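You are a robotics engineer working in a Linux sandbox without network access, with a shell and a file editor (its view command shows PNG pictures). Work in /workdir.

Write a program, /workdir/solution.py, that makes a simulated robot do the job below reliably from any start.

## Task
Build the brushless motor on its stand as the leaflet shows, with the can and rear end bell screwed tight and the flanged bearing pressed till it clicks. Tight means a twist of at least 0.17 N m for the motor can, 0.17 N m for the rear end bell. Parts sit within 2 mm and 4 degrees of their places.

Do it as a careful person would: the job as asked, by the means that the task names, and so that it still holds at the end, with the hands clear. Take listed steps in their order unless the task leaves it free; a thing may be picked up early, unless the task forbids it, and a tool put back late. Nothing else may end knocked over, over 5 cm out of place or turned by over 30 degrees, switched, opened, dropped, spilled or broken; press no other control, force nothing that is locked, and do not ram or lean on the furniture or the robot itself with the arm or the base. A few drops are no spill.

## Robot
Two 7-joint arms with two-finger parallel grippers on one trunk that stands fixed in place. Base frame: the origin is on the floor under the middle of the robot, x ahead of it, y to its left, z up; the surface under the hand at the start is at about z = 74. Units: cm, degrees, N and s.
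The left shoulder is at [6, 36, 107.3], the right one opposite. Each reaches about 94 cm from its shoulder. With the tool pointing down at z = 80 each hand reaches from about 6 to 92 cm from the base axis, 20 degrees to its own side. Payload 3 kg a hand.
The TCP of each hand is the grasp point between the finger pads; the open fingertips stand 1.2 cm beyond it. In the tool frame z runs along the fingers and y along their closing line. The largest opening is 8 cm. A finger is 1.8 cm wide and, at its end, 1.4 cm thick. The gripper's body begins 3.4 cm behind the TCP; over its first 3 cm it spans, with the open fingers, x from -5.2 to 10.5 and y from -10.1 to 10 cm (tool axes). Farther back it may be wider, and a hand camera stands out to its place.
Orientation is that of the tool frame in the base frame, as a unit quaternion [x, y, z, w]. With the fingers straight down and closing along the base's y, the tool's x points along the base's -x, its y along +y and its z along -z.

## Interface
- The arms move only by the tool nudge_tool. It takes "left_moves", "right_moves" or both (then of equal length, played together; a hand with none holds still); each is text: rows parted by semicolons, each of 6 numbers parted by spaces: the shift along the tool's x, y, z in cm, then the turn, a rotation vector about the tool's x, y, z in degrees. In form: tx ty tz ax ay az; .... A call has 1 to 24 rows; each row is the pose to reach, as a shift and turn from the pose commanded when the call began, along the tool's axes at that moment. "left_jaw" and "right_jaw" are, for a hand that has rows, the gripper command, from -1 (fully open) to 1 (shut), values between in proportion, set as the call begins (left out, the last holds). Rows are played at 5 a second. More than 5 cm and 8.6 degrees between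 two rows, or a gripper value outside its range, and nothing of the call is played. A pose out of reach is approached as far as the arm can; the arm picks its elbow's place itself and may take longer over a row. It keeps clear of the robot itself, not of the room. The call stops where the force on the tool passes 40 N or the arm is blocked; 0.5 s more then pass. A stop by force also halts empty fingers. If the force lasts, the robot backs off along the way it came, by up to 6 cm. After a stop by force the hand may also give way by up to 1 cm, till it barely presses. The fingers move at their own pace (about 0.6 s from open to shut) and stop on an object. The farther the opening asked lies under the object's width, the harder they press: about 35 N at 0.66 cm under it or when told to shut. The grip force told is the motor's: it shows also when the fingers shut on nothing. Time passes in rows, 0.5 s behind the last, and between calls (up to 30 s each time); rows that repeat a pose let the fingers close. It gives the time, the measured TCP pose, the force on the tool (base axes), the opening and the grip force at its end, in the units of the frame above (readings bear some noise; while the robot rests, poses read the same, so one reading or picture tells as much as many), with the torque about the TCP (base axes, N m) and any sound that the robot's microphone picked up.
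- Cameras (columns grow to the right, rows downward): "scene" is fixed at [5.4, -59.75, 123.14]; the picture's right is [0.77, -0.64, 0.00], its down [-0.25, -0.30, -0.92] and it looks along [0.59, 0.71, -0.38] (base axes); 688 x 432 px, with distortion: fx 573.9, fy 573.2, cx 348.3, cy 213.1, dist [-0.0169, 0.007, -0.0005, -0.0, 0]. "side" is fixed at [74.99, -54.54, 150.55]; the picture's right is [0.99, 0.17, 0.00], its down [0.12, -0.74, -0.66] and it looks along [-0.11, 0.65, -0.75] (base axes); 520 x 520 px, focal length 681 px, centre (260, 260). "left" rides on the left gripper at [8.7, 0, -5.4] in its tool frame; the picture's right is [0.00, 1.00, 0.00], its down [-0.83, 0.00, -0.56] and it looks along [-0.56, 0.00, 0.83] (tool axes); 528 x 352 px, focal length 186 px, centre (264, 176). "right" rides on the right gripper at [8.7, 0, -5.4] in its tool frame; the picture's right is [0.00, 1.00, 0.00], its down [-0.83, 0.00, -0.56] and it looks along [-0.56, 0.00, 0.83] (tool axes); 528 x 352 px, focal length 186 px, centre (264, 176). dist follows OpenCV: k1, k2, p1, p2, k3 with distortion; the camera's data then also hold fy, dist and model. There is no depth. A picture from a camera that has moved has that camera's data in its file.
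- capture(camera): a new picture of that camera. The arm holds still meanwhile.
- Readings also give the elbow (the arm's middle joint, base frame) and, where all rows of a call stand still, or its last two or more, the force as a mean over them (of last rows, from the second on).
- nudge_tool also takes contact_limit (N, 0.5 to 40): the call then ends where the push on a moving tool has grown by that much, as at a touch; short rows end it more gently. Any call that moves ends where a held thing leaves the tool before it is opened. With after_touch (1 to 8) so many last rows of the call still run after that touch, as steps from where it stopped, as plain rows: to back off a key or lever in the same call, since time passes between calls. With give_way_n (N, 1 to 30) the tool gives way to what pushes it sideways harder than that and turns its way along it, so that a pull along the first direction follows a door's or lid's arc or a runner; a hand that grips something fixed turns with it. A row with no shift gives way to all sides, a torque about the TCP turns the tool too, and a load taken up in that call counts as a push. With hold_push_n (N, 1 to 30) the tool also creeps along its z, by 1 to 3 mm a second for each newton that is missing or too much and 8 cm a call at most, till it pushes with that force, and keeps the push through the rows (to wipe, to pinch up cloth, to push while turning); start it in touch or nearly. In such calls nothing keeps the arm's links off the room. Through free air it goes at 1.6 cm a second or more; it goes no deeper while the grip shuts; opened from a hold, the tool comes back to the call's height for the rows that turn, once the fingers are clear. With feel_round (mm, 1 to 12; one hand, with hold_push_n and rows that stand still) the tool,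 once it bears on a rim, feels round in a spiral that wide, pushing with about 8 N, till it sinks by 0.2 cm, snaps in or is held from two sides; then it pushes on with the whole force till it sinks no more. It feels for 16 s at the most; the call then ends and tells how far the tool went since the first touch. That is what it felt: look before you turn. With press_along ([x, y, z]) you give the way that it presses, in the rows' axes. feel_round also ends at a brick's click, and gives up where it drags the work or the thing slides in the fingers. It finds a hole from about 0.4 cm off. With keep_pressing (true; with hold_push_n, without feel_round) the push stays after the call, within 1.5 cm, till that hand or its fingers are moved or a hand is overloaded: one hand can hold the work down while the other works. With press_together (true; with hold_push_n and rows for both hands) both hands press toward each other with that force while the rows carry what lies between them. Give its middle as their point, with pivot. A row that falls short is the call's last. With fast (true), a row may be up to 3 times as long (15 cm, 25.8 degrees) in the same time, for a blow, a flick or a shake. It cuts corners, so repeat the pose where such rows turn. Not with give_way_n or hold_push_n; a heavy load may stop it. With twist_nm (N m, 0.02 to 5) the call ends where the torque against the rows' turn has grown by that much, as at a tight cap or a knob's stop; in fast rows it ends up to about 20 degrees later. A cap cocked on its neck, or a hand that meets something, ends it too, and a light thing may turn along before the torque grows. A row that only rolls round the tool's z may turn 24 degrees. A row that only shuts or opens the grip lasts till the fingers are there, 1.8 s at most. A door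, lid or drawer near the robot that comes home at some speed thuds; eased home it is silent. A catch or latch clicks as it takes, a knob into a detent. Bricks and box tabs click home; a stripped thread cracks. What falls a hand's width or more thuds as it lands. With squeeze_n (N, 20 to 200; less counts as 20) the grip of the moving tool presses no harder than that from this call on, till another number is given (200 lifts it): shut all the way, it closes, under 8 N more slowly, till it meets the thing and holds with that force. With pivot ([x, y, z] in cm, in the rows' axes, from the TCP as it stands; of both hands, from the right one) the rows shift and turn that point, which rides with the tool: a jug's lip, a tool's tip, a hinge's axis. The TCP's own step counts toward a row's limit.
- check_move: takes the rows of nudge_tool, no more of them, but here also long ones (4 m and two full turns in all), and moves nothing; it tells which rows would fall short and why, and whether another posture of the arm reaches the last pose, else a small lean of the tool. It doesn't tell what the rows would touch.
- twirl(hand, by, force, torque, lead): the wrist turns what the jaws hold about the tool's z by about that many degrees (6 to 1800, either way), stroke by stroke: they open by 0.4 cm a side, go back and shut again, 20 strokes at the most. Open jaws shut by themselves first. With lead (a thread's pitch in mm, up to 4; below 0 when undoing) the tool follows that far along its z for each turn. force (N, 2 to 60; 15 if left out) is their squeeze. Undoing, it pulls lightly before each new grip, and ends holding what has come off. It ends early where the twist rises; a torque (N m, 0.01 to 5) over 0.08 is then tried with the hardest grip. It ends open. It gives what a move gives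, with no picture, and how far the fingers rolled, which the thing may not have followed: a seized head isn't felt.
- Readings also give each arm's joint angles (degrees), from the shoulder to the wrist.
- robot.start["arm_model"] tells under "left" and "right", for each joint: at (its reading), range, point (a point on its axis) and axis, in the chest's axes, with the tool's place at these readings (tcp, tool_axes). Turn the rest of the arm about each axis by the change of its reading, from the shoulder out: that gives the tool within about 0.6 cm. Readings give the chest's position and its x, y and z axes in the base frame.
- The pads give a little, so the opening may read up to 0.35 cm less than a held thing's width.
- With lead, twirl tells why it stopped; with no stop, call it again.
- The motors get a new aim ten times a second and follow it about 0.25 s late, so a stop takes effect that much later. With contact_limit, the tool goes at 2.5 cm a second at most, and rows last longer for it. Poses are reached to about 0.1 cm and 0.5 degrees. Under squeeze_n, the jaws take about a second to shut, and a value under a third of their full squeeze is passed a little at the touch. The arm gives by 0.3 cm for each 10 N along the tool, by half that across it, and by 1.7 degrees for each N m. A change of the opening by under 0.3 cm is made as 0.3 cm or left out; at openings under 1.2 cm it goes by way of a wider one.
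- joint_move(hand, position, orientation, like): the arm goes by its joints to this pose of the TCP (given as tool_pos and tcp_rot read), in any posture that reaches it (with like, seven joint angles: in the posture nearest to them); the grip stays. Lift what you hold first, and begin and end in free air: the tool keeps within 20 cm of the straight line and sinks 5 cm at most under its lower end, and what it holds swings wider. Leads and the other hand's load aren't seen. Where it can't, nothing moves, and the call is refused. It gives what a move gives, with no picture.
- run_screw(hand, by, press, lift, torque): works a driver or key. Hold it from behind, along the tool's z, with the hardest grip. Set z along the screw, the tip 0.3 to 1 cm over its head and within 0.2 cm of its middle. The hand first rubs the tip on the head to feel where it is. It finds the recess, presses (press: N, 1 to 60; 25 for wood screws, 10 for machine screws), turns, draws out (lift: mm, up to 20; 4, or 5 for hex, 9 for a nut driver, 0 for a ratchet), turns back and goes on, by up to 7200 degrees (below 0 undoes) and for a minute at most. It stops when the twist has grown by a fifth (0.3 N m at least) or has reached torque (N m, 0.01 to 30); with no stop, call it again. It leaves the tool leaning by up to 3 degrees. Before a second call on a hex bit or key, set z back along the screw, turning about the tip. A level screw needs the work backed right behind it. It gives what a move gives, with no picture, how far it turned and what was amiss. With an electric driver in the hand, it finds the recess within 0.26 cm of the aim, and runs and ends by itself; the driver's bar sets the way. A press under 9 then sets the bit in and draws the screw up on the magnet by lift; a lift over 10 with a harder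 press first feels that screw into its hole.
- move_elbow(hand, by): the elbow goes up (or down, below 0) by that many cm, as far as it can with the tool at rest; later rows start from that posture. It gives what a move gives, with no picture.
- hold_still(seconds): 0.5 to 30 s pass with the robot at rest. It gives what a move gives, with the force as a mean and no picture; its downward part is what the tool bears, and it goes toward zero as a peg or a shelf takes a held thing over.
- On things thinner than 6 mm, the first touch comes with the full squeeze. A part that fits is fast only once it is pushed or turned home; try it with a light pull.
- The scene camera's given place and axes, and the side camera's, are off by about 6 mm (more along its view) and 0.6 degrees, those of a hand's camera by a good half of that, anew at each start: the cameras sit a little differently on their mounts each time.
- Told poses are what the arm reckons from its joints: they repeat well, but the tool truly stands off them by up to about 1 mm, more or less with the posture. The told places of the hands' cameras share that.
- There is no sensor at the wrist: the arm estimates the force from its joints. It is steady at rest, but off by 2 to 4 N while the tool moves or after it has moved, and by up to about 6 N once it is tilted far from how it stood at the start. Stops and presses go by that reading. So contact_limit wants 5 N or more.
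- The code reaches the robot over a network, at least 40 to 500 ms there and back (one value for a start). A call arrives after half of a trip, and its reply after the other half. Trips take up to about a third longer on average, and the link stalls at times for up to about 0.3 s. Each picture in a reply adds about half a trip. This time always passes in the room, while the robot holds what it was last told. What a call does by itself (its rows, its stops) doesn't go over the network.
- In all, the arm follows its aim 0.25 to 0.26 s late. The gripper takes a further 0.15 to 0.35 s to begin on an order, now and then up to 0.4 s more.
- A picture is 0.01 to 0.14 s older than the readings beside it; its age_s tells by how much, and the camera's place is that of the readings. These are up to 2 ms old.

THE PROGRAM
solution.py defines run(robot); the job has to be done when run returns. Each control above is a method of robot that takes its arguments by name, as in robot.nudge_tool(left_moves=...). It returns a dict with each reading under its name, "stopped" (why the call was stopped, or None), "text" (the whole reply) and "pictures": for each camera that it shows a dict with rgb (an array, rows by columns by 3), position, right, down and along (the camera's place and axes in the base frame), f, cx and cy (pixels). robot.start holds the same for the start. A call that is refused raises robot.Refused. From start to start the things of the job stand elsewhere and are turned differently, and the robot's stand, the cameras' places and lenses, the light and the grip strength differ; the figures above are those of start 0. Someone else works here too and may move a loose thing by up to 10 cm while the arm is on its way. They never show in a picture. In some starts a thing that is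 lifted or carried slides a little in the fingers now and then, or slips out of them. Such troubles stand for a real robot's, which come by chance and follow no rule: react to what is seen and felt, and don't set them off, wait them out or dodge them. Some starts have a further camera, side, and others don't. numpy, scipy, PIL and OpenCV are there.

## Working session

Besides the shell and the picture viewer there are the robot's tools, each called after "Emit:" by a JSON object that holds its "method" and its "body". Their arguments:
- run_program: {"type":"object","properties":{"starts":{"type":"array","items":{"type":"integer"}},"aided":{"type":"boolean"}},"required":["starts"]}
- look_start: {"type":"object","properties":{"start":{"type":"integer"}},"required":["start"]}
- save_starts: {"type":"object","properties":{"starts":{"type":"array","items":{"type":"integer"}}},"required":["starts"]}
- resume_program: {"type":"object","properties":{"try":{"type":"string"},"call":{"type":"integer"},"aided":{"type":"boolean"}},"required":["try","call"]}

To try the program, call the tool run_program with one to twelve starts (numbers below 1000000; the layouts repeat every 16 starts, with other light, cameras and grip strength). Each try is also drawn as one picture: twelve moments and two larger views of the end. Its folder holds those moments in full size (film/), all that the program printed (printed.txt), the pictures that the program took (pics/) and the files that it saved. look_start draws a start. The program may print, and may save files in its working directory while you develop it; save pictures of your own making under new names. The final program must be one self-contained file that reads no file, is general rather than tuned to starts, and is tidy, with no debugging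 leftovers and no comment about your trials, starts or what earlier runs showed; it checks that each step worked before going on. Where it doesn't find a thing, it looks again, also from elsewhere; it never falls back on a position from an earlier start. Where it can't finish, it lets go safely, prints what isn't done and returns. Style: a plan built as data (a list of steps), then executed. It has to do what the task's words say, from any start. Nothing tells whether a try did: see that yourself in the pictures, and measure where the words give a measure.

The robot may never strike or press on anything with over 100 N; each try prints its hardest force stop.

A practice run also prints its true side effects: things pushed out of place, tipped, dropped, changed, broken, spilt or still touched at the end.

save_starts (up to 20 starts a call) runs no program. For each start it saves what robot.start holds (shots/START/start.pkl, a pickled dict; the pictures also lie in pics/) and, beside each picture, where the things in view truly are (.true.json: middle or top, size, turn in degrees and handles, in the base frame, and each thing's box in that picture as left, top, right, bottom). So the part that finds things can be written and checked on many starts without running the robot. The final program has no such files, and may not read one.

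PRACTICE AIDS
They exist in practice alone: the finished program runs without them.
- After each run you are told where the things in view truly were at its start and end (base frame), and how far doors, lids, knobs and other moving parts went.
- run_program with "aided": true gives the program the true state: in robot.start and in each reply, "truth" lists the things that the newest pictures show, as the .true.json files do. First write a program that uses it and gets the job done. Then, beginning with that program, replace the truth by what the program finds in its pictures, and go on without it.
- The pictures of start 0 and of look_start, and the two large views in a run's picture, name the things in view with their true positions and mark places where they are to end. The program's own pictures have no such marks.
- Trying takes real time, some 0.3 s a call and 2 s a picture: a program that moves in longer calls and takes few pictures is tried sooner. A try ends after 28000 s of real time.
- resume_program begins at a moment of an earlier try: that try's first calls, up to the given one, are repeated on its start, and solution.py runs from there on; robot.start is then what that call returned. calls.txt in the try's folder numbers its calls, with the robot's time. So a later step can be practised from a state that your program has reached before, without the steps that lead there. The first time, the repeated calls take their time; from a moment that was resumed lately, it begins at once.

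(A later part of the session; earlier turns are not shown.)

```bash
cd /workdir/dev; ls; wc -l src/*; ls ../runs | tail -30
```

```text
all12.sh
all9.sh
crops.py
data.py
debug.py
e1.py
e10.py
e11.py
e12.py
e13.py
e2.py
e3.py
e4.py
e5.py
e6.py
e7.py
e8.py
e9.py
env.py
exp.py
hand_overlay.py
lg.sh
lib0.py
mk.py
mock.py
mock.sh
mont.py
p.py
pm.py
rel.py
short.py
src
sub.py
sum.py
t1.py
t10.py
t11.py
t12.py
t13.py
t14.py
t15.py
t16.py
t17.py
t18.py
t19.py
t2.py
t20.py
t21.py
t22.py
t23.py
t24.py
t25.py
t26.py
t27.py
t28.py
t29.py
t3.py
t30.py
t31.py
t32.py
t33.py
t34.py
t35.py
t36.py
t4.py
t5.py
t6.py
t7.py
t8.py
t9.py
vt.py
x1.py
x2.py
x3.py
x4.py
  232 src/10_geometry.py
  199 src/20_things.py
  224 src/30_vision.py
  245 src/35_search.py
  169 src/38_scene.py
  232 src/40_arm.py
  301 src/50_plan.py
  406 src/60_job.py
 2008 total
034_start2
034_start3
034_start4
034_start5
035_start10
035_start11
035_start6
035_start7
035_start8
035_start9
036_start0
036_start12
036_start14
036_start3
036_start7
036_start9
037_start1
037_start12
037_start13
037_start14
037_start15
037_start9
038_start12
038_start13
038_start14
038_start15
038_start16
038_start17
038_start18
038_start19
```

```bash
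cd /workdir/dev; cat src/10_geometry.py src/20_things.py
```

```text
"""Build the brushless motor on its stand.

The hand cameras find every part by fitting simple solid models to the
pictures.  The job itself is the list of steps in PLAN, which run() works
through, checking each step before it goes on.  Units: cm, degrees, N.
"""
import functools
import itertools
from dataclasses import dataclass, replace

import cv2
import numpy as np
from scipy.sparse.csgraph import dijkstra
from scipy.spatial import ConvexHull
from scipy.spatial.transform import Rotation

# ---------------------------------------------------------------- poses

FAR = 1e3
X, Y, UP = np.eye(3)


def unit(vectors):
    return vectors / (np.linalg.norm(vectors, axis=-1, keepdims=True) + 1e-12)


def turn(vector):
    """Rotation matrix of a rotation vector in degrees."""
    return Rotation.from_rotvec(np.array(vector, float), degrees=True).as_matrix()


def turn_of(matrix):
    return Rotation.from_matrix(matrix).as_rotvec(degrees=True)


def swing(start, end):
    """Rotation vector of the shortest turn from one direction to another."""
    return unit(np.cross(start, end)) * angle_between(start, end)[..., None]


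def angle_between(first, second):
    return np.degrees(np.arccos(np.clip((unit(first) * unit(second)).sum(-1), -1, 1)))


def heading(vectors):
    return np.degrees(np.arctan2(vectors[..., 1], vectors[..., 0]))


def wrapped(angle, period=360):
    return (angle + period / 2) % period - period / 2


def frame(position=(0, 0, 0), rotation=np.eye(3)):
    """A pose, or a stack of poses."""
    pose = np.tile(np.eye(4), (*np.broadcast_shapes(np.shape(position)[:-1], rotation.shape[:-2]), 1, 1))
    pose[..., :3, :3], pose[..., :3, 3] = rotation, position
    return pose


def spun(yaws):
    """Rotations about the upright."""
    return turn(np.multiply.outer(yaws, UP))


def inverse(poses):
    return np.linalg.inv(poses)


def shifted(pose, shift):
    return frame(pose[..., :3, 3] + shift, pose[..., :3, :3])


def uprighted(pose):
    """The pose turned about its origin by the least that brings its z straight up."""
    return frame(pose[:3, 3], turn(swing(pose[:3, 2], UP)) @ pose[:3, :3])


def placed(poses, points):
    """Points of a frame (or of each of a stack of frames) in the frame above it."""
    return points @ np.swapaxes(poses[..., :3, :3], -1, -2) + poses[..., None, :3, 3]


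def twisted(pose, twist):
    """A pose shifted (cm) and turned (degrees) along its own axes."""
    return pose @ frame(twist[:3], turn(twist[3:]))


def twist_between(start, end):
    step = inverse(start) @ end
    return np.concatenate([step[:3, 3], turn_of(step[:3, :3])])


def grid(*axes):
    return np.array(list(itertools.product(*axes)), float)


# ---------------------------------------------------------------- shapes

@dataclass
class Solid:
    """An upright prism.  A section is (radius, half length, half width):
    what a circle and a rectangle have in common.  The inner one is hollow."""
    material: str
    low: float
    high: float
    outer: tuple
    inner: tuple = (0, 0, 0)
    middle: tuple = (0, 0)


def disc(radius):
    return (radius, FAR, FAR)


def ring(material, low, high, radius, bore=0):
    return Solid(material, low, high, disc(radius), disc(bore))


def box(material, xs, ys, zs):
    return Solid(material, *zs, (FAR, np.ptp(xs) / 2, np.ptp(ys) / 2), middle=(np.mean(xs), np.mean(ys)))


def outline(section, spacing):
    """Points round a section, its corners among them."""
    radius, length, width = section
    corner = np.arctan2(width, length)
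    count = max(24, 4 * int(2 * min(radius, max(length, width)) / spacing))
    angles = np.linspace(0, 2 * np.pi, count, endpoint=False) + 0.01
    angles = np.sort(np.r_[angles, corner, np.pi - corner, np.pi + corner, 2 * np.pi - corner])
    rays = np.c_[np.cos(angles), np.sin(angles)]
    return rays * np.minimum(radius, (np.array([length, width]) / np.abs(rays)).min(1))[:, None]


def section_gap(sections, flat):
    """Signed distance of points [N, S, 2] from S sections."""
    over = np.abs(flat) - sections[:, 1:]
    to_box = np.linalg.norm(np.maximum(over, 0), axis=-1) + np.minimum(over.max(-1), 0)
    return np.maximum(np.linalg.norm(flat, axis=-1) - sections[:, 0], to_box)


def section_span(sections, origins, rays):
    """Where N rays enter and leave S sections; they miss where they enter last."""
    square = (rays[:, :2] ** 2).sum(1)[:, None]
    along = rays[:, :2] @ origins.T
    root = np.sqrt(np.maximum(along ** 2 - square * ((origins ** 2).sum(1) - sections[:, 0] ** 2), 0))
    enter, leave = (-along - root) / square, (-along + root) / square
    for axis in (0, 1):
        middle = -origins[:, axis] / rays[:, axis, None]
        half = sections[:, 1 + axis] / np.abs(rays[:, axis, None])
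        enter, leave = np.maximum(enter, middle - half), np.minimum(leave, middle + half)
    return enter, leave


class Shape:
    """A rigid thing made of solids, sampled for drawing, fitting and clearance."""

    def __init__(self, *solids, spacing=0.3):
        self.solids, self.spacing = solids, spacing
        self.low, self.high, self.outer, self.inner, self.middle = (
            np.array([getattr(solid, key) for solid in solids], float)
            for key in ("low", "high", "outer", "inner", "middle"))
        self.materials = np.array([MATERIALS.index(solid.material) for solid in solids])
        self.rims = [(outline(section, spacing) + solid.middle, solid)
                     for solid in solids for section in (solid.outer, solid.inner) if min(section) > 0]
        self.skin, self.normals, self.paint = self._sample_skin()
        self.bottom, self.top = self.low.min(), self.high.max()
        self.radius = max(np.linalg.norm(rim, axis=1).max() for rim, _ in self.rims)
        self.extent = np.hypot(self.radius, max(-self.bottom, self.top))
        self.brinks = np.concatenate([np.c_[rim, np.full(len(rim), height)]
                                      for rim, solid in self.rims for height in (solid.low, solid.high)])
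        self.hull = np.concatenate([points[np.unique((points / 0.6).round(), axis=0, return_index=True)[1]]
                                    for points in (self.brinks, self.skin)])

    def _sample_skin(self):
        """Evenly spread surface points that face outward, with normals and materials."""
        points, normals, paint = [], [], []
        for solid, material in zip(self.solids, self.materials):
            rim = outline(solid.outer, self.spacing)
            edge = np.roll(rim, -1, 0) - np.roll(rim, 1, 0)
            outward = unit(np.c_[edge[:, 1], -edge[:, 0], np.zeros(len(rim))])
            layers = max(1, round((solid.high - solid.low) / self.spacing))
            heights = solid.low + (solid.high - solid.low) * (np.arange(layers) + 0.5) / layers
            faces = [(rim, height, outward) for height in heights]
            cap = grid(*(np.linspace(-half, half, 2 + int(2 * half / self.spacing)) for half in 0.97 * rim.max(0)))
            inside = section_gap(np.array([solid.outer, solid.inner]), cap[:, None])
            cap = cap[(inside[:, 0] < 0) & (inside[:, 1] > 0)]
            faces += [(cap, solid.low, -UP), (cap, solid.high, UP)]
            for flat, height, normal in faces:
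                points.append(np.c_[flat + solid.middle, np.full(len(flat), height)])
                normals.append(np.broadcast_to(normal, points[-1].shape))
                paint.append(np.full(len(flat), material))
        points, normals, paint = (np.concatenate(rows) for rows in (points, normals, paint))
        bare = self.gap(points + 0.04 * normals, hollow=True) > 0
        return points[bare], normals[bare], paint[bare]

    def gap(self, points, hollow=False):
        """Signed distance of points from the shape."""
        flat = points[:, None, :2] - self.middle
        side = section_gap(self.outer, flat)
        if hollow:
            side = np.maximum(side, np.where(self.inner[:, 0] > 0, -section_gap(self.inner, flat), -FAR))
        end = np.maximum(self.low - points[:, 2:], points[:, 2:] - self.high)
        return (np.hypot(np.maximum(side, 0), np.maximum(end, 0)) + np.minimum(np.maximum(side, end), 0)).min(1)

    def cast(self, origin, rays):
        """Depth and material of what rays from one point hit first (FAR for a miss)."""
        rays = np.where(np.abs(rays) < 1e-9, 1e-9, rays)
        ends = (np.array([self.low, self.high])[:, None] - origin[2]) / rays[:, 2:]
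        enter, leave = section_span(self.outer, origin[:2] - self.middle, rays)
        enter, leave = np.maximum(enter, ends.min(0)), np.minimum(leave, ends.max(0))
        bore_in, bore_out = section_span(self.inner, origin[:2] - self.middle, rays)
        depth = np.where((bore_in < enter) & (enter < bore_out), bore_out, enter)
        depth = np.where((depth < leave) & (depth > 0), depth, FAR)
        return depth.min(1), self.materials[depth.argmin(1)]

    def edges(self, eye):
        """Points and directions of the rims, and of the sides as they stand out from the eye."""
        points, directions = [], []
        for rim, solid in self.rims:
            before, after = unit(rim - np.roll(rim, 1, 0)), unit(np.roll(rim, -1, 0) - rim)
            smooth = (before * after).sum(1) > 0.9
            for height in (solid.low, solid.high):
                points.append(np.c_[rim, np.full(len(rim), height)][smooth])
                directions.append(np.c_[before + after, np.zeros(len(rim))][smooth])
            sight, ahead = rim - eye[:2], solid.middle - eye[:2]
            bearing = np.arctan2(sight @ (-ahead[1], ahead[0]), sight @ ahead)
            heights = np.arange(solid.low + self.spacing / 2, solid.high - self.spacing / 4, self.spacing)
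            for corner in rim[[bearing.argmin(), bearing.argmax()]]:
                points.append(np.c_[np.tile(corner, (len(heights), 1)), heights])
                directions.append(np.tile(UP, (len(heights), 1)))
        return np.concatenate(points), np.concatenate(directions)


# ---------------------------------------------------------------- the things

# Material: hue and its latitude (degrees), range of saturation and range of brightness after
# white balance, and for the plain ones a tone (how light they are beside each other).
COLOURS = {
    "other": (0, 180, 1, 2, 0, 300, 0.5),
    "table": (120, 22, 0.05, 0.14, 45, 160, 0),
    "board": (180, 20, 0.045, 0.11, 85, 220, 1),
    "paper": (0, 180, -1, 0.04, 100, 300, 1),
    "steel": (0, 180, -1, 0.05, 65, 300, 0.5),
    "dark": (0, 180, -1, 0.16, 0, 90, -1),
    "black": (0, 180, -1, 0.12, 0, 45, -2),
    "red": (-34, 11, 0.25, 1, 15, 220, None),
    "gold": (16, 12, 0.12, 1, 30, 260, None),
    "shaded gold": (16, 16, 0.12, 1, 15, 260, None),
    "blue": (187, 14, 0.22, 1, 20, 220, None),
    "copper": (-13, 11, 0.15, 1, 25, 220, None),
    "orange": (-9, 14, 0.06, 1, 45, 220, None),
    "green": (107, 16, 0.16, 1, 15, 130, -0.7),
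    "teal": (140, 22, 0.035, 1, 45, 220, None),
}
MATERIALS = list(COLOURS)
PALE = ("green", "teal")

SHAPES = {
    "stand": Shape(
        Solid("dark", -1.9, -0.68, (5.64, 4.52, 3.81)),
        Solid("dark", -0.68, 1.3, (FAR, 2.82, 2.47), disc(0.65)),
        Solid("dark", 1.3, 1.85, (FAR, 2.82, 2.47), (FAR, 2.57, 2.17)),
        ring("black", -0.68, 1.29, 0.65, 0.63)),
    "bore": Shape(ring("dark", 1.2, 1.302, 1.4, 0.65), ring("black", -0.68, 1.3, 0.651, 0.62), spacing=0.1),
    "front bell": Shape(
        Solid("red", -0.8, 0.07, (2.48, FAR, 2.08), disc(0.5)),
        ring("steel", 0.12, 0.72, 2.09, 2.03),
        ring("red", 0.07, 0.37, 2.03, 0.5),
        ring("red", 0.37, 0.8, 2.03, 1.15), spacing=0.2),
    "large bearing": Shape(
        ring("steel", -0.35, 0.35, 1.1, 0.93),
        ring("orange", -0.35, 0.35, 0.93, 0.56),
        ring("steel", -0.35, 0.35, 0.56, 0.39),
        ring("black", -0.34, 0.34, 0.39, 0.38), spacing=0.12),
    "rotor": Shape(
        ring("steel", -5, 4.97, 0.38),
        ring("dark", -1.25, 2.46, 1.12),
        ring("gold", 2.46, 3.81, 0.78), spacing=0.2),
    "stator": Shape(
        ring("dark", -1.8, 1.8, 1.98, 1.27),
        ring("copper", 1.8, 2.2, 1.93, 1.3), ring("copper", 2.2, 2.33, 1.78, 1.38),
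        ring("copper", -2.2, -1.8, 1.93, 1.3), ring("copper", -2.33, -2.2, 1.78, 1.38), spacing=0.25),
    "can": Shape(
        ring("blue", -3.15, 2.39, 2.47, 2.15),
        ring("blue", 2.34, 2.39, 2.2, 1.95),
        ring("steel", 2.44, 2.95, 2.03, 1.98),
        ring("blue", 2.39, 3.15, 1.98, 1.29)),
    "sensor board": Shape(
        ring("green", -0.25, -0.08, 1.99, 0.86),
        ring("black", -0.08, 0.24, 1.13, 0.86),
        ring("dark", 0.24, 0.25, 1.13, 0.86), spacing=0.2),
    "rear bell": Shape(
        ring("gold", -0.87, 0.35, 2.48, 2.1), ring("shaded gold", -0.85, 0.35, 2.1, 2.09),
        ring("shaded gold", 0.33, 0.35, 2.09, 0.45),
        ring("gold", 0.35, 0.61, 2.48, 0.45),
        ring("gold", 0.61, 0.87, 2.48, 0.85), spacing=0.25),
    "flanged bearing": Shape(
        ring("steel", -0.35, 0.35, 0.8, 0.7), ring("steel", 0.2, 0.35, 0.95, 0.8),
        ring("teal", -0.35, 0.35, 0.7, 0.48),
        ring("steel", -0.35, 0.35, 0.48, 0.385),
        ring("black", -0.34, 0.34, 0.385, 0.375), spacing=0.1),
    "board": Shape(Solid("board", -0.02, 0, (24.9, 14, 21)), Solid("dark", -3, -0.02, (24.9, 14, 21)), spacing=1.0),
    "table": Shape(box("table", (-60, 60), (-70, 70), (-3, 0)), spacing=10),
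    "resting arm": Shape(box("other", (-28, 28), (-15, 15), (0, 50)), spacing=10),
    "leaflet": Shape(box("paper", (-0.1, 20), (-22, 22), (-0.3, 31)), spacing=3),
}

# The materials that give each thing away, in the order in which they are sought.
MARKS = {
    "can": ["blue"], "front bell": ["red"], "rear bell": ["gold"], "stator": ["copper"],
    "stand": ["dark"], "rotor": ["dark"], "sensor board": ["green"],
    "large bearing": ["orange", "steel"], "flanged bearing": ["teal", "steel"],
}
VIVID = ("can", "front bell", "rear bell", "stator")
BEARINGS = ("large bearing", "flanged bearing")
THIN = (*BEARINGS, "sensor board")
KEYED = ("stand", "front bell")
REVERSIBLE = ("stator", "large bearing")
FLAT = ("front bell", "sensor board", "rear bell", "flanged bearing")

# The parts that can lie on their sides: their widths, and the heights at which each width can be held.
LONG = {"can": {5.0: (-2.2, 0, 2.2)}, "stator": {4.0: (-1.5, 0, 1.5)}, "rotor": {2.26: (0, 1.2), 0.76: (-4, -2.6, 4.6)}}

# The board's pegs: how high each holds its part, its own height and its radius.
PEGS = {"large bearing": (0.6, 0.6, 0.75), "flanged bearing": (0.6, 0.6, 0.7),
        "sensor board": (0.9, 0.9, 1.2), "rotor": (0, 2.4, 0.75)}


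def opening_for(width):
    return min(width + 1.8, WIDEST)


@dataclass(frozen=True)
class Part:
    """How a part is held and where it goes.  Heights are along its axis, from its middle."""
    width: float        # between the fingers
    squeeze: float
    grip: float         # height of the TCP when it is held end on
    waist: float = 0    # height of the TCP when it is held aslant
    onto: str = ""      # what centres it
    entry: float = 0    # height over its seat at which it first meets something
    seat: float = 0     # height of its middle over the stand's when it has been set on
    run: float = 0      # how much farther it goes when it is screwed or pressed home
    dip: float = 0      # how much lower the fingers go for a thin part, unless they touch what it lies on

    @property
    def opening(self):
        return opening_for(self.width)


PARTS = {
    "stand": Part(4.95, 60, 1.2),
    "front bell": Part(4.18, 25, 1.45, onto="stand", entry=0.6, seat=2.1),
    "large bearing": Part(2.2, 20, 1.2, onto="front bell", entry=0.4, seat=2.85),
    "rotor": Part(2.26, 30, 2.2, 1.2, onto="large bearing", entry=3.3, seat=4.9),
    "stator": Part(4.0, 30, 1.8, 0.5, onto="rotor", entry=4.5, seat=5.3),
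    "can": Part(5.0, 35, 2.05, 1.2, onto="stator", entry=5.2, seat=5.65, run=0.3),
    "sensor board": Part(4.0, 20, 1.15, onto="can", entry=1.4, seat=8.75, dip=0.3),
    "rear bell": Part(5.0, 30, 0.7, onto="can", entry=0.8, seat=9.1, run=0.3),
    "flanged bearing": Part(1.9, 20, 1.2, onto="rear bell", entry=0.4, seat=9.85, run=0.1),
}

TABLE_LEVEL, BOARD_LEVEL = 74.0, 74.8
WORK_AREA = ((25, 100), (-45, 55))
LEAFLET_LEAN = 30
FINGERTIP, WIDEST = 1.25, 8.0
BOARD_COLOUR, FINGER_COLOUR = (115, 128, 142), (105, 108, 107)


@functools.cache
def hand_shape(opening):
    """The room that a hand takes up, in its tool frame."""
    fingers = [box("other", (-half, half), (side * opening / 2, side * (opening / 2 + thickness)), zs)
               for side in (-1, 1) for half, thickness, zs in ((0.9, 1.4, (-1, FINGERTIP)), (1.05, 2.7, (-3.4, -1)))]
    return Shape(*fingers,
                 box("other", (-2.4, 2.4), (-10.4, 10.4), (-6, -3.3)), box("other", (-3.4, 3.4), (-10.6, 10.6), (-10, -6)),
                 box("other", (-5.5, -2.4), (-2.5, 2.5), (-9.5, -4.2)), box("other", (7.5, 11.4), (-1.5, 1.5), (-8.4, -4.2)),
                 box("other", (2.4, 8.5), (-1, 1), (-11, -6.2)),
                 ring("other", -15.5, -10, 8.5), ring("other", -30, -15.5, 7), spacing=3)


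def finger_shapes(opening):
    """The pads of a hand, and what else of it stands in its camera's view."""
    pads, rest = [], [box("other", (-2.2, 2.1), (-10.2, 10.2), (-6, -3.5))]
    for side in (-1, 1):
        def across(inner, outer):
            return side * (opening / 2 + inner), side * (opening / 2 + outer)
        pads.append(box("black", (-0.88, 0.88), across(0.25, 0.935), (-0.57, 0.925)))
        rest += [box("black", (-0.89, 0.89), across(-0.05, 0.25), (-0.58, 0.935)),
                 box("steel", (-0.87, 0.87), across(0.935, 1.35), (-0.62, 0.915)),
                 box("steel", (-0.87, 0.87), across(1.0, 2.0), (-1.7, -0.62)),
                 box("other", (-1.05, 1.05), across(1.3, 2.6), (-2.6, -1.4)),
                 box("other", (-1.1, 1.1), across(0.9, 2.9), (-3.5, -2.6))]
    return Shape(*pads, spacing=0.15), Shape(*rest, spacing=3)


@dataclass(eq=False)
class Body:
    """A thing in the room."""
    name: str
    shape: Shape
    pose: np.ndarray

    @property
    def centre(self):
        return self.pose[:3, 3]

    @property
    def axis(self):
        return self.pose[:3, 2]

    def copy(self):
        return replace(self)

    def gap(self, points):
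        return self.shape.gap(placed(inverse(self.pose), points))

    @property
    def foot(self):
        return placed(self.pose, self.shape.brinks)[:, 2].min()

    @property
    def crown(self):
        return placed(self.pose, self.shape.brinks)[:, 2].max()


def carry(group, pose):
    """Bring the first body of a group to a pose, and the others along with it."""
    move = pose @ inverse(group[0].pose)
    for body in group:
        body.pose = move @ body.pose
```

```bash
cd /workdir/dev; cat src/30_vision.py src/35_search.py
```

```text
# ---------------------------------------------------------------- pictures

MOUNT = frame((8.655, 0, -5.29), turn(-34.26 * Y) @ turn(90 * UP))
LEAST_AGREEMENT = 0.3
BOARD_DOUBT = (1, 1, 0.05, 0.05, 0.05, 3)
CHROMA = np.array([[1, 0, -1], np.array([-1, 2, -1]) / np.sqrt(3)])


def ramp(values, start, width):
    return np.clip(0.5 + (values - start) / width, 0, 1)


def contrast(first, second):
    """The colour direction in which one material exceeds another, stronger for the pale ones."""
    def tint(material):
        hue, latitude = COLOURS[material][:2]
        direction = np.array([np.cos(np.radians(hue)), np.sin(np.radians(hue))]) @ CHROMA / np.sqrt(2)
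        return direction * (latitude < 180) * (1.6 if material in PALE else 1)
    if {first, second} == {"gold", "shaded gold"}:
        return np.full(3, 0.25 if first == "gold" else -0.25)
    tones = [COLOURS[material][-1] for material in (first, second)]
    if None in tones:
        return tint(first) * (tones[0] is None) - tint(second) * (tones[1] is None)
    if abs(tones[0] - tones[1]) > 0.6:
        return np.full(3, 0.25 * np.sign(tones[0] - tones[1])) + tint(first) * (first in PALE) - tint(second) * (second in PALE)
    return tint(first) - tint(second)


CONTRAST = np.array([[contrast(first, second) for second in MATERIALS] for first in MATERIALS])


class Camera:
    """What has been learned about a hand camera: how far off its mount it sits, and its white balance."""
    doubt = (0.25, 0.25, 0.6, 0.3, 0.3, 0.3)

    def __init__(self):
        self.error = np.zeros(6)
        self.gain = np.ones(3, np.float32)


def camera_pose(picture):
    axes = np.stack([picture["right"], picture["down"], picture["along"]], 1)
    return frame(picture["position"], Rotation.from_matrix(axes).as_matrix())


class View:
    """One picture of a hand camera; its own error is that of the arm's reckoning."""
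    doubt = (0.025, 0.025, 0.025, 0.04, 0.04, 0.04)

    def __init__(self, picture, camera, opening, load=None):
        self.camera, self.rgb = camera, picture["rgb"]
        self.told = camera_pose(picture)
        self.tool = self.told @ inverse(MOUNT)
        self.focal, self.middle = picture["f"], np.array([picture["cx"], picture["cy"]]) - 0.5
        self.size = np.array(self.rgb.shape[1::-1])
        self.pads, self.fingers = (Body("hand", shape, self.tool) for shape in finger_shapes(opening))
        self.load = load and load.copy()
        self.hand = [self.pads, self.fingers] + ([self.load] if load else [])
        self.error = np.zeros(6)
        self.update()

    def update(self):
        """Take in what has been learned about the camera's place."""
        truly = twisted(self.told, self.error)
        self.pads.pose = self.fingers.pose = truly @ inverse(MOUNT)
        self.pose = twisted(truly, self.camera.error)
        self.eye = self.pose[:3, 3]

    def project(self, points):
        local = (points - self.eye) @ self.pose[:3, :3]
        depth = local[..., 2]
        return self.middle + self.focal * local[..., :2] / np.maximum(depth, 0.1)[..., None], depth

    def rays(self, pixels):
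        return np.c_[(pixels - self.middle) / self.focal, np.ones(len(pixels))] @ self.pose[:3, :3].T

    def ground(self, pixels, height):
        rays = self.rays(pixels)
        return self.eye + rays * ((height - self.eye[2]) / np.minimum(rays[:, 2], -1e-3))[:, None]

    def within(self, pixels, margin=0):
        return ((pixels >= margin) & (pixels <= self.size - 1 - margin)).all(-1)

    def cast(self, pixels, bodies):
        """Depth, material and number of the body that each pixel would show."""
        rays = self.rays(pixels)
        depth, material, owner = np.full(len(rays), FAR), np.zeros(len(rays), int), np.full(len(rays), -1)
        for number, body in enumerate(bodies):
            miss = np.linalg.norm(np.cross(unit(rays), body.centre - self.eye), axis=1)
            near = np.flatnonzero(miss < body.shape.extent)
            if len(near):
                axes = body.pose[:3, :3]
                hit, paint = body.shape.cast((self.eye - body.centre) @ axes, rays[near] @ axes)
                front = hit < depth[near]
                depth[near[front]], material[near[front]], owner[near[front]] = hit[front], paint[front], number
        return depth, material, owner

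    def colour_at(self, points):
        """The usual colour of those of the points that are in the picture."""
        pixels = self.project(points)[0]
        column, row = np.clip(pixels.round(), 0, self.size - 1)[self.within(pixels)].astype(int).T
        return np.median(self.rgb[row, column], 0)

    def balance_on_fingers(self):
        """A first white balance, from the grey of the wide open fingers."""
        spots = grid([1.05], [-5.4, -5.25, -5.1, 5.1, 5.25, 5.4], [-3, -2.9, -2.8])
        self.camera.gain = np.float32(FINGER_COLOUR / self.colour_at(placed(self.tool, spots)))

    def likeness(self):
        """How well each pixel matches each material, from 0 to 1: [material, row, column].
        The place of "other" is taken by the bare work top."""
        colour = cv2.GaussianBlur(self.rgb * self.camera.gain, (0, 0), 0.7) + 6
        light = colour.mean(2)
        chroma = colour @ CHROMA.T.astype(np.float32) / (3 * light[..., None])
        saturation, hue = cv2.cartToPolar(chroma[..., 0], chroma[..., 1], angleInDegrees=True)
        maps = {material: (ramp(-np.abs(wrapped(hue - centre)), -latitude, latitude / 2) if latitude < 180 else 1)
                * ramp(saturation, low, abs(low) / 2) * ramp(-saturation, -high, high / 2)
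                * ramp(light, dim, dim / 3 + 1) * ramp(-light, -bright, bright / 3)
                for material, (centre, latitude, low, high, dim, bright, _) in COLOURS.items()}
        maps["other"] = np.maximum(maps["table"], maps["board"])
        maps["dark"] *= 1 - maps["other"]
        return np.array(list(maps.values()), np.float16)

    def edge_offsets(self, body, others, reach):
        """Look for the body's edges within `reach` pixels of where its pose puts them.

        Gives the edge points, how their pixels move with them, how far off the
        picture has them, how much edge each stands for, and how clear it is there.
        """
        points, directions = body.shape.edges((self.eye - body.centre) @ body.pose[:3, :3])
        points, directions = placed(body.pose, points), unit(directions) @ body.pose[:3, :3].T
        pixels, depth = self.project(points)
        tangent = (self.project(points + 0.01 * directions)[0] - pixels) / 0.01
        normal = unit(tangent)[:, ::-1] * (1, -1)
        keep = np.flatnonzero(self.within(pixels, reach + 3) & (depth > 2))
        scene = [body] + [other for other in (*self.hand, *others) if other is not body]
        back, front = (self.cast(pixels[keep] + side * normal[keep], scene) for side in (-0.2, 0.2))
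        colour = CONTRAST[back[1], front[1]]
        nearest = np.minimum(back[0], front[0])
        own = np.where(back[0] < front[0], back[2], front[2]) == 0
        shows = own & (np.abs(nearest - depth[keep]) < 0.45) & colour.any(1)
        if body is not self.pads:
            for side in (-1.5, 1.5):
                hand = self.cast(pixels[keep] + side * normal[keep], self.hand[:2] if body is self.load else self.hand)[0]
                shows &= hand > depth[keep] + 3
        keep, colour = keep[shows], colour[shows]
        if not len(keep):
            return np.zeros((0, 3)), np.zeros((0, 3)), *np.zeros((3, 0))
        points, pixels, depth, normal = points[keep], pixels[keep], depth[keep], normal[keep]

        steps = np.arange(-round(2 * reach) - 4, round(2 * reach) + 5) / 2
        probes = (pixels[:, None] + steps[:, None] * normal[:, None]).astype(np.float32)
        profile = cv2.remap(self.rgb.astype(np.float32), probes, None, cv2.INTER_LINEAR) * self.camera.gain
        level = profile.mean((1, 2)) + 20
        profile = np.einsum("nsc,nc->ns", profile, colour) / level[:, None]
        drop = sum(weight * (profile[:, 3 - k:len(steps) - 3 - k] - profile[:, 3 + k:len(steps) - 3 + k])
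                   for k, weight in ((1, 0.4), (2, 0.4), (3, 0.2)))
        steps = steps[3:-3]
        best = 1 + (drop * np.exp(-0.4 * (steps / reach) ** 2))[:, 1:-1].argmax(1)
        before, peak, after = (drop[np.arange(len(drop)), best + k] for k in (-1, 0, 1))
        offset = steps[best] + np.clip(0.25 * (before - after) / np.minimum(before - 2 * peak + after, -1e-6), -0.5, 0.5)

        slope = np.c_[self.focal * normal, -((pixels - self.middle) * normal).sum(1)] / depth[:, None]
        length = np.minimum(np.linalg.norm(tangent[keep], axis=1) * body.shape.spacing, 2) / 2
        return points, slope @ self.pose[:3, :3].T, offset, length, np.clip(peak / 0.15, 0, 1) ** 2


def fit(views, free, others=(), axes=np.eye(3), reaches=(4, 3, 2, 1.5, 1.5), calibrate=False):
    """Move bodies till their edges lie on those in the pictures.

    `free` pairs each rigid group of bodies with the doubt of its present pose (cm and degrees
    along `axes`).  To calibrate, the cameras' mounts and the views' places are fitted too.
    """
    groups = [group for group, _ in free]
    bodies = [body for group in groups for body in group]
    scene = bodies + [body for body in others if body not in bodies]
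    eyes = list(dict.fromkeys(view.camera for view in views)) + list(views) if calibrate else []
    doubt = np.concatenate([doubt for _, doubt in free] + [eye.doubt for eye in eyes])
    moved = np.concatenate([np.zeros(6 * len(groups))] + [eye.error for eye in eyes])
    for reach in reaches:
        rows, offsets, weights = [], [], []
        for view in views:
            for body in bodies + [view.pads] * calibrate:
                points, slope, offset, length, clear = view.edge_offsets(body, scene, reach)
                row = np.zeros((len(points), len(groups + eyes), 6))
                for number, group in enumerate(groups):
                    if body in group:
                        row[:, number] = motion_rows(points - group[0].centre, slope, axes)
                for number, eye in enumerate(eyes, len(groups)):
                    if eye is view.camera or (eye is view and body is not view.pads):
                        row[:, number] = -motion_rows(points - view.eye, slope, view.pose[:3, :3])
                rows.append(row.reshape(len(points), len(doubt)))
                offsets.append(offset)
                weights.append(length * clear)
        rows, offsets, weights = (np.concatenate(column) for column in (rows, offsets, weights))
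        step = np.zeros(len(doubt))
        for _ in range(4):
            weighted = rows.T * (weights / (1 + ((offsets - rows @ step) / (0.3 * reach)) ** 2))
            step = np.linalg.solve(weighted @ rows + np.diag(doubt ** -2.0), weighted @ offsets - moved / doubt ** 2)
        moved += step
        for group, twist in zip(groups, step.reshape(-1, 6)):
            first = group[0]
            carry(group, frame(first.centre + axes @ twist[:3], turn(axes @ twist[3:]) @ first.pose[:3, :3]))
        for eye, error in zip(eyes, moved.reshape(-1, 6)[len(groups):]):
            eye.error = error.copy()
        for view in views:
            view.update()


def motion_rows(arms, slope, axes):
    """How far edge points move in the picture for a shift along and a turn about the axes."""
    return np.c_[slope @ axes, np.radians(np.cross(arms, slope)) @ axes]


def agreement(views, body, others=()):
    """The share of the body's edges that the pictures bear out, and how much edge they show."""
    found = total = 0
    for view in views:
        _, _, offset, length, clear = view.edge_offsets(body, others, 2)
        found += (length * np.sqrt(clear) * (np.abs(offset) < 1)).sum()
        total += length.sum()
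    return found / (total + 1e-9), total



# ---------------------------------------------------------------- finding things

class Evidence:
    """What some views say for each material, where nothing known is in the way."""
    coarse = 4

    def __init__(self, views):
        self.views = views
        self.likeness = [view.likeness() for view in views]
        columns, rows = (np.arange(0, size, self.coarse) + self.coarse / 2 for size in views[0].size)
        self.pixels, self.rows = grid(rows, columns)[:, ::-1], len(rows)
        self.clear_to = [self._map(view.cast(self.pixels, view.hand)[0]) for view in views]
        self.random = np.random.default_rng(0)
        self.xs, self.ys = (np.arange(low, high, 0.4) for low, high in WORK_AREA)

    def _map(self, values):
        return cv2.erode(np.float32(values).reshape(self.rows, -1), np.ones((2, 2)))

    def explain(self, *bodies):
        """Take the pixels of known bodies out of the count."""
        for view, clear_to in zip(self.views, self.clear_to):
            clear_to *= self._map(view.cast(self.pixels, bodies)[0] == FAR)

    def screen(self, body):
        """Take what lies behind a body out of the count."""
        for view, clear_to in zip(self.views, self.clear_to):
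            np.minimum(clear_to, self._map(view.cast(self.pixels, [body])[0]), out=clear_to)

    def discount(self, body):
        """The same, and what has its colours where it is; something else may still lie on it."""
        for view, clear_to, likeness in zip(self.views, self.clear_to, self.likeness):
            depth = self._map(view.cast(self.pixels, [body])[0])
            np.minimum(clear_to, depth + 0.3, out=clear_to)
            rows, columns = np.nonzero(np.kron(depth < FAR, np.ones((self.coarse, self.coarse), bool)))
            there = likeness[:, rows, columns]
            likeness[:, rows, columns] = there * (there[body.shape.materials].max(0) < 0.25)

    def confine(self, sides):
        """Take the pixels that look past the sides of the table out of the count."""
        for view, clear_to in zip(self.views, self.clear_to):
            ground = view.ground(self.pixels, TABLE_LEVEL)[:, :2]
            clear_to *= self._map((ground @ sides[:, :2].T + sides[:, 2]).max(1) < -0.7)

    def table_sides(self):
        bare = cv2.erode(np.uint8(self.share("table", TABLE_LEVEL, 0.8) > 0.6), np.ones((5, 5)))
        return ConvexHull(grid(self.xs, self.ys)[bare.ravel() > 0]).equations - (0, 0, 0.8)

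    def sample(self, number, points, *paints):
        """Where one view sees these points, and how well they match each of the paints there."""
        view = self.views[number]
        pixels, depth = view.project(points)
        column, row = np.moveaxis(np.clip(pixels.round(), 0, view.size - 1).astype(int), -1, 0)
        clear_to = self.clear_to[number][row // self.coarse, column // self.coarse]
        seen = np.float32(view.within(pixels) & (depth > 2) & (depth < clear_to))
        return seen, *(self.likeness[number][paint, row, column] * seen for paint in paints)

    def share(self, material, height, size):
        """A map of how much of a material the views see round each place on a level."""
        cells = grid(self.xs, self.ys, [height])
        seen, match = np.sum([self.sample(number, cells, MATERIALS.index(material))
                              for number in range(len(self.views))], 0).reshape(2, len(self.xs), -1)
        return cv2.GaussianBlur(match, (0, 0), size / 0.4) / (cv2.GaussianBlur(seen, (0, 0), size / 0.4) + 0.3)

    def spots(self, materials, height, size, count):
        """The places on a level where all of these materials show best."""
        share = np.prod([self.share(material, height, size) for material in materials], 0)
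        peaks = np.argwhere((share == cv2.dilate(share, np.ones((7, 7)))) & (share > 0.08 ** len(materials)))
        peaks = peaks[np.argsort(-share[tuple(peaks.T)])[:count]]
        return np.c_[self.xs[peaks[:, 0]], self.ys[peaks[:, 1]], np.full(len(peaks), height)]

    def score(self, pattern, poses, halo=0):
        """For each pose, how much of the pattern looks right, less what looks like the bare
        work top, and less what looks the same a halo's width beyond its outline."""
        skin, normals, paint = pattern
        points, normals = placed(poses, skin), normals @ np.swapaxes(poses[:, :3, :3], 1, 2)
        total = np.zeros(len(poses))
        for number, view in enumerate(self.views):
            sight = unit(view.eye - points)
            facing = (sight * normals).sum(-1)
            _, match, bare = self.sample(number, points, paint, MATERIALS.index("other"))
            total += ((match - bare * (1 - match)) * np.maximum(facing, 0)).mean(1)
            if halo:
                beyond = points + halo * unit(normals - facing[..., None] * sight)
                total -= 0.5 * (self.sample(number, beyond, paint)[1] * (np.abs(facing) < 0.35)).mean(1)
        return total

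    def lacks_seal(self, body):
        """Whether a bearing's coloured seal fails to show; its edges alone would fit many a bore."""
        if body.name not in BEARINGS:
            return False
        paint = MATERIALS.index(MARKS[body.name][0])
        seal = body.shape.paint == paint
        points, normals = placed(body.pose, body.shape.skin[seal]), body.shape.normals[seal] @ body.pose[:3, :3].T
        seen, match = sum(np.array(self.sample(number, points, paint)) @ (unit(view.eye - points) * normals).sum(1).clip(0)
                          for number, view in enumerate(self.views))
        return match < 0.12 * seen

    def climb(self, pattern, pose, spread, halo=0, count=48, rounds=7):
        """The best score and pose near a guess, by sampling ever closer round the best."""
        mean, spread = np.zeros(6), np.array(spread, float)
        for _ in range(rounds):
            twists = mean + spread * self.random.normal(size=(count, 6))
            twists[0] = mean
            poses = frame(pose[:3, 3] + twists[:, :3], turn(twists[:, 3:]) @ pose[:3, :3])
            scores = self.score(pattern, poses, halo)
            best = np.argsort(-scores)[:count // 6]
            mean, spread = twists[best].mean(0), 0.5 * (spread + twists[best].std(0))
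        return scores[best[0]], poses[best[0]]


@functools.cache
def pattern_of(shape):
    some = np.random.default_rng(0).permutation(len(shape.skin))[:200]
    return shape.skin[some], shape.normals[some], shape.paint[some]


def halo_of(shape):
    return 0.3 + 0.15 * shape.radius


def flat_pattern(**patches):
    points = np.concatenate(list(patches.values()))
    paint = np.repeat([MATERIALS.index(name) for name in patches], [len(patch) for patch in patches.values()])
    return points, np.tile(UP, (len(points), 1)), paint


def ranked(found):
    return sorted(found, key=lambda pair: -pair[0])


def best_of(found, least):
    score, pose = max(found, key=lambda pair: pair[0], default=(0, None))
    return pose if score > least else None


def find_board(views):
    evidence, shape = Evidence(views), SHAPES["board"]
    pattern = flat_pattern(board=shape.skin[shape.paint == MATERIALS.index("board")][::3])
    pose = best_of((evidence.climb(pattern, frame(spot, spun(yaw)), (3, 3, 0, 0, 0, 15), rounds=12)
                    for spot in evidence.spots(["board"], BOARD_LEVEL, 9, 2) for yaw in (0, 90)), 0.15)
    return None if pose is None else Body("board", shape, pose)


def find_leaflet(evidence, board):
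    """The leaflet is paper that leans back from a strip of bare table beyond the board."""
    lean = frame(rotation=turn(LEAFLET_LEAN * Y))
    pattern = flat_pattern(
        paper=placed(lean, grid([0], np.arange(-20.5, 21), [0.5, 1.5, 3])),
        table=np.r_[grid([-0.5, -1.5], np.arange(-22.5, 23), [0]), grid([0.5, 1.5, 3], [-23, -22, 22, 23], [0])])
    guesses = board.centre * (1, 1, 0) + grid([18, 24], [-12, 0, 12], [TABLE_LEVEL])
    pose = best_of((evidence.climb(pattern, frame(guess), (3, 6, 0, 0, 0, 4), 0, 90, 10) for guess in guesses), 0.2)
    return None if pose is None else Body("leaflet", SHAPES["leaflet"], pose @ lean)


def resting_poses(name):
    """Ways in which a thing can rest: its rotations, and the height of its middle."""
    shape = SHAPES[name]
    ways = [(spun(np.arange(0, 180, 15) if name in KEYED else [0]), 0.2 - shape.bottom)]
    if name not in ("stand", "sensor board"):
        ways.append((spun(np.arange(0, 360, 20)) @ turn(90 * Y), shape.radius - 0.3))
    if name in BEARINGS:
        ways.append((spun([0]), PEGS[name][0] - shape.bottom))
    return ways


def guises(name, pose):
    """A pose, and those that its edges tell from it better than its colours do."""
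    ends = [0] if name in ("stand", "flanged bearing", *REVERSIBLE) else [0, 180]
    spins = [0, 45, 90, 135] if name in KEYED else [0]
    return [pose] + [pose @ frame(rotation=turn(end * X) @ spun(spin)) for end in ends for spin in spins if end or spin]


def refine(views, body, others, doubt=0.3, reaches=(4, 3, 2, 1.5)):
    """Fit a resting body to the pictures.  One that is nearly upright is taken to be so,
    and one that is nearly level with the table, the board or a peg to stand on it."""
    fit(views, [([body], [doubt] * 3 + [8] * 3)], others, reaches=reaches)
    upright = UP * np.sign(body.axis[2])
    vague = 15 if body.name == "stand" else 20 / body.shape.extent ** 2 * (body.foot < BOARD_LEVEL + 1.5) + 3
    if angle_between(body.axis, upright) < vague:
        body.pose = frame(body.centre, turn(swing(body.axis, upright)) @ body.pose[:3, :3])
        levels = np.array([TABLE_LEVEL, BOARD_LEVEL, BOARD_LEVEL + PEGS.get(body.name, (0,))[0]])
        drop = min(body.foot - levels, key=abs)
        standing = abs(drop) < 0.4
        body.pose = shifted(body.pose, -drop * standing * UP)
        fit(views, [([body], [0.3, 0.3, 0.025 if standing else 0.2, 0.01, 0.01, 4])], others, reaches=(3, 2, 1.5))


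def could_rest(body, others, slack):
    """Whether a body is neither in the air nor sunk into something."""
    hull = placed(body.pose, body.shape.hull)
    gap = min(other.gap(hull).min() for other in others)
    return -slack < gap < 0.9 + slack


def plausibility(body):
    """Things seldom lie upside down, and flat ones hardly ever stand on their rims."""
    if abs(body.axis[2]) < 0.7:
        return 1 if body.name in LONG else 0.05
    return 1 if body.axis[2] > 0 or body.name in REVERSIBLE else 0.3


def first_guesses(evidence, name, shape):
    """The resting poses in which a thing's colours match best."""
    guesses = []
    for rotations, height in resting_poses(name):
        rated = []
        for spot in evidence.spots(MARKS[name], BOARD_LEVEL + height, 0.6 * shape.radius, 30):
            poses = frame(spot, rotations)
            scores = evidence.score(pattern_of(shape), poses, halo_of(shape))
            rated.append((scores.max(), poses[scores.argmax()]))
        guesses += [pose for _, pose in ranked(rated)[:7]]
    return guesses


def likely_poses(evidence, shape, guesses, others, tilt):
    """The few poses near the guesses that the colours speak for most, with their scores."""
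    spread, likely = (0.4 + 0.15 * shape.radius,) * 2 + (0.35, tilt, tilt, 20), []
    for score, pose in ranked(evidence.climb(pattern_of(shape), guess, spread, halo_of(shape)) for guess in guesses):
        known = any(np.abs(pose - other)[:3, 2:].max() < 0.3 for _, other in likely)
        if not known and could_rest(Body("guess", shape, pose), others, 1.0):
            likely.append((score, pose))
    return [(max(score, 0.1), pose) for score, pose in likely[:3] if score > 0.6 * likely[0][0] - 0.2]


def find(evidence, name, shape, others, hints, mistakes):
    """Search the views for a thing; None unless its colours and its edges are both there.
    It takes more to believe in a place where it was looked for in vain from close by."""
    guesses, found, plain = [*hints, *first_guesses(evidence, name, shape)], [], False
    for tilt in (0, 8):
        for score, pose in likely_poses(evidence, shape, guesses, others, tilt):
            views = [view for view in evidence.views if view.within(view.project(pose[:3, 3])[0], -30)]
            least = LEAST_AGREEMENT + 0.06 * min(3, sum(np.linalg.norm(place - pose[:3, 3]) < 1.5 for place in mistakes))
            least -= min(0.45 * score, 0.15) * (name in BEARINGS)
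            for guise in guises(name, pose) if views else ():
                body = Body(name, shape, guise)
                refine(views, body, others)
                share, length = agreement(views, body, others)
                if share > least and length > 15 and could_rest(body, others, 0.5) and not evidence.lacks_seal(body):
                    found.append((plausibility(body) * score * length * (share - least) ** 3, body))
                    plain |= share > least + 0.3
        if plain or name == "stand":
            break
    return best_of(found, 0)
```

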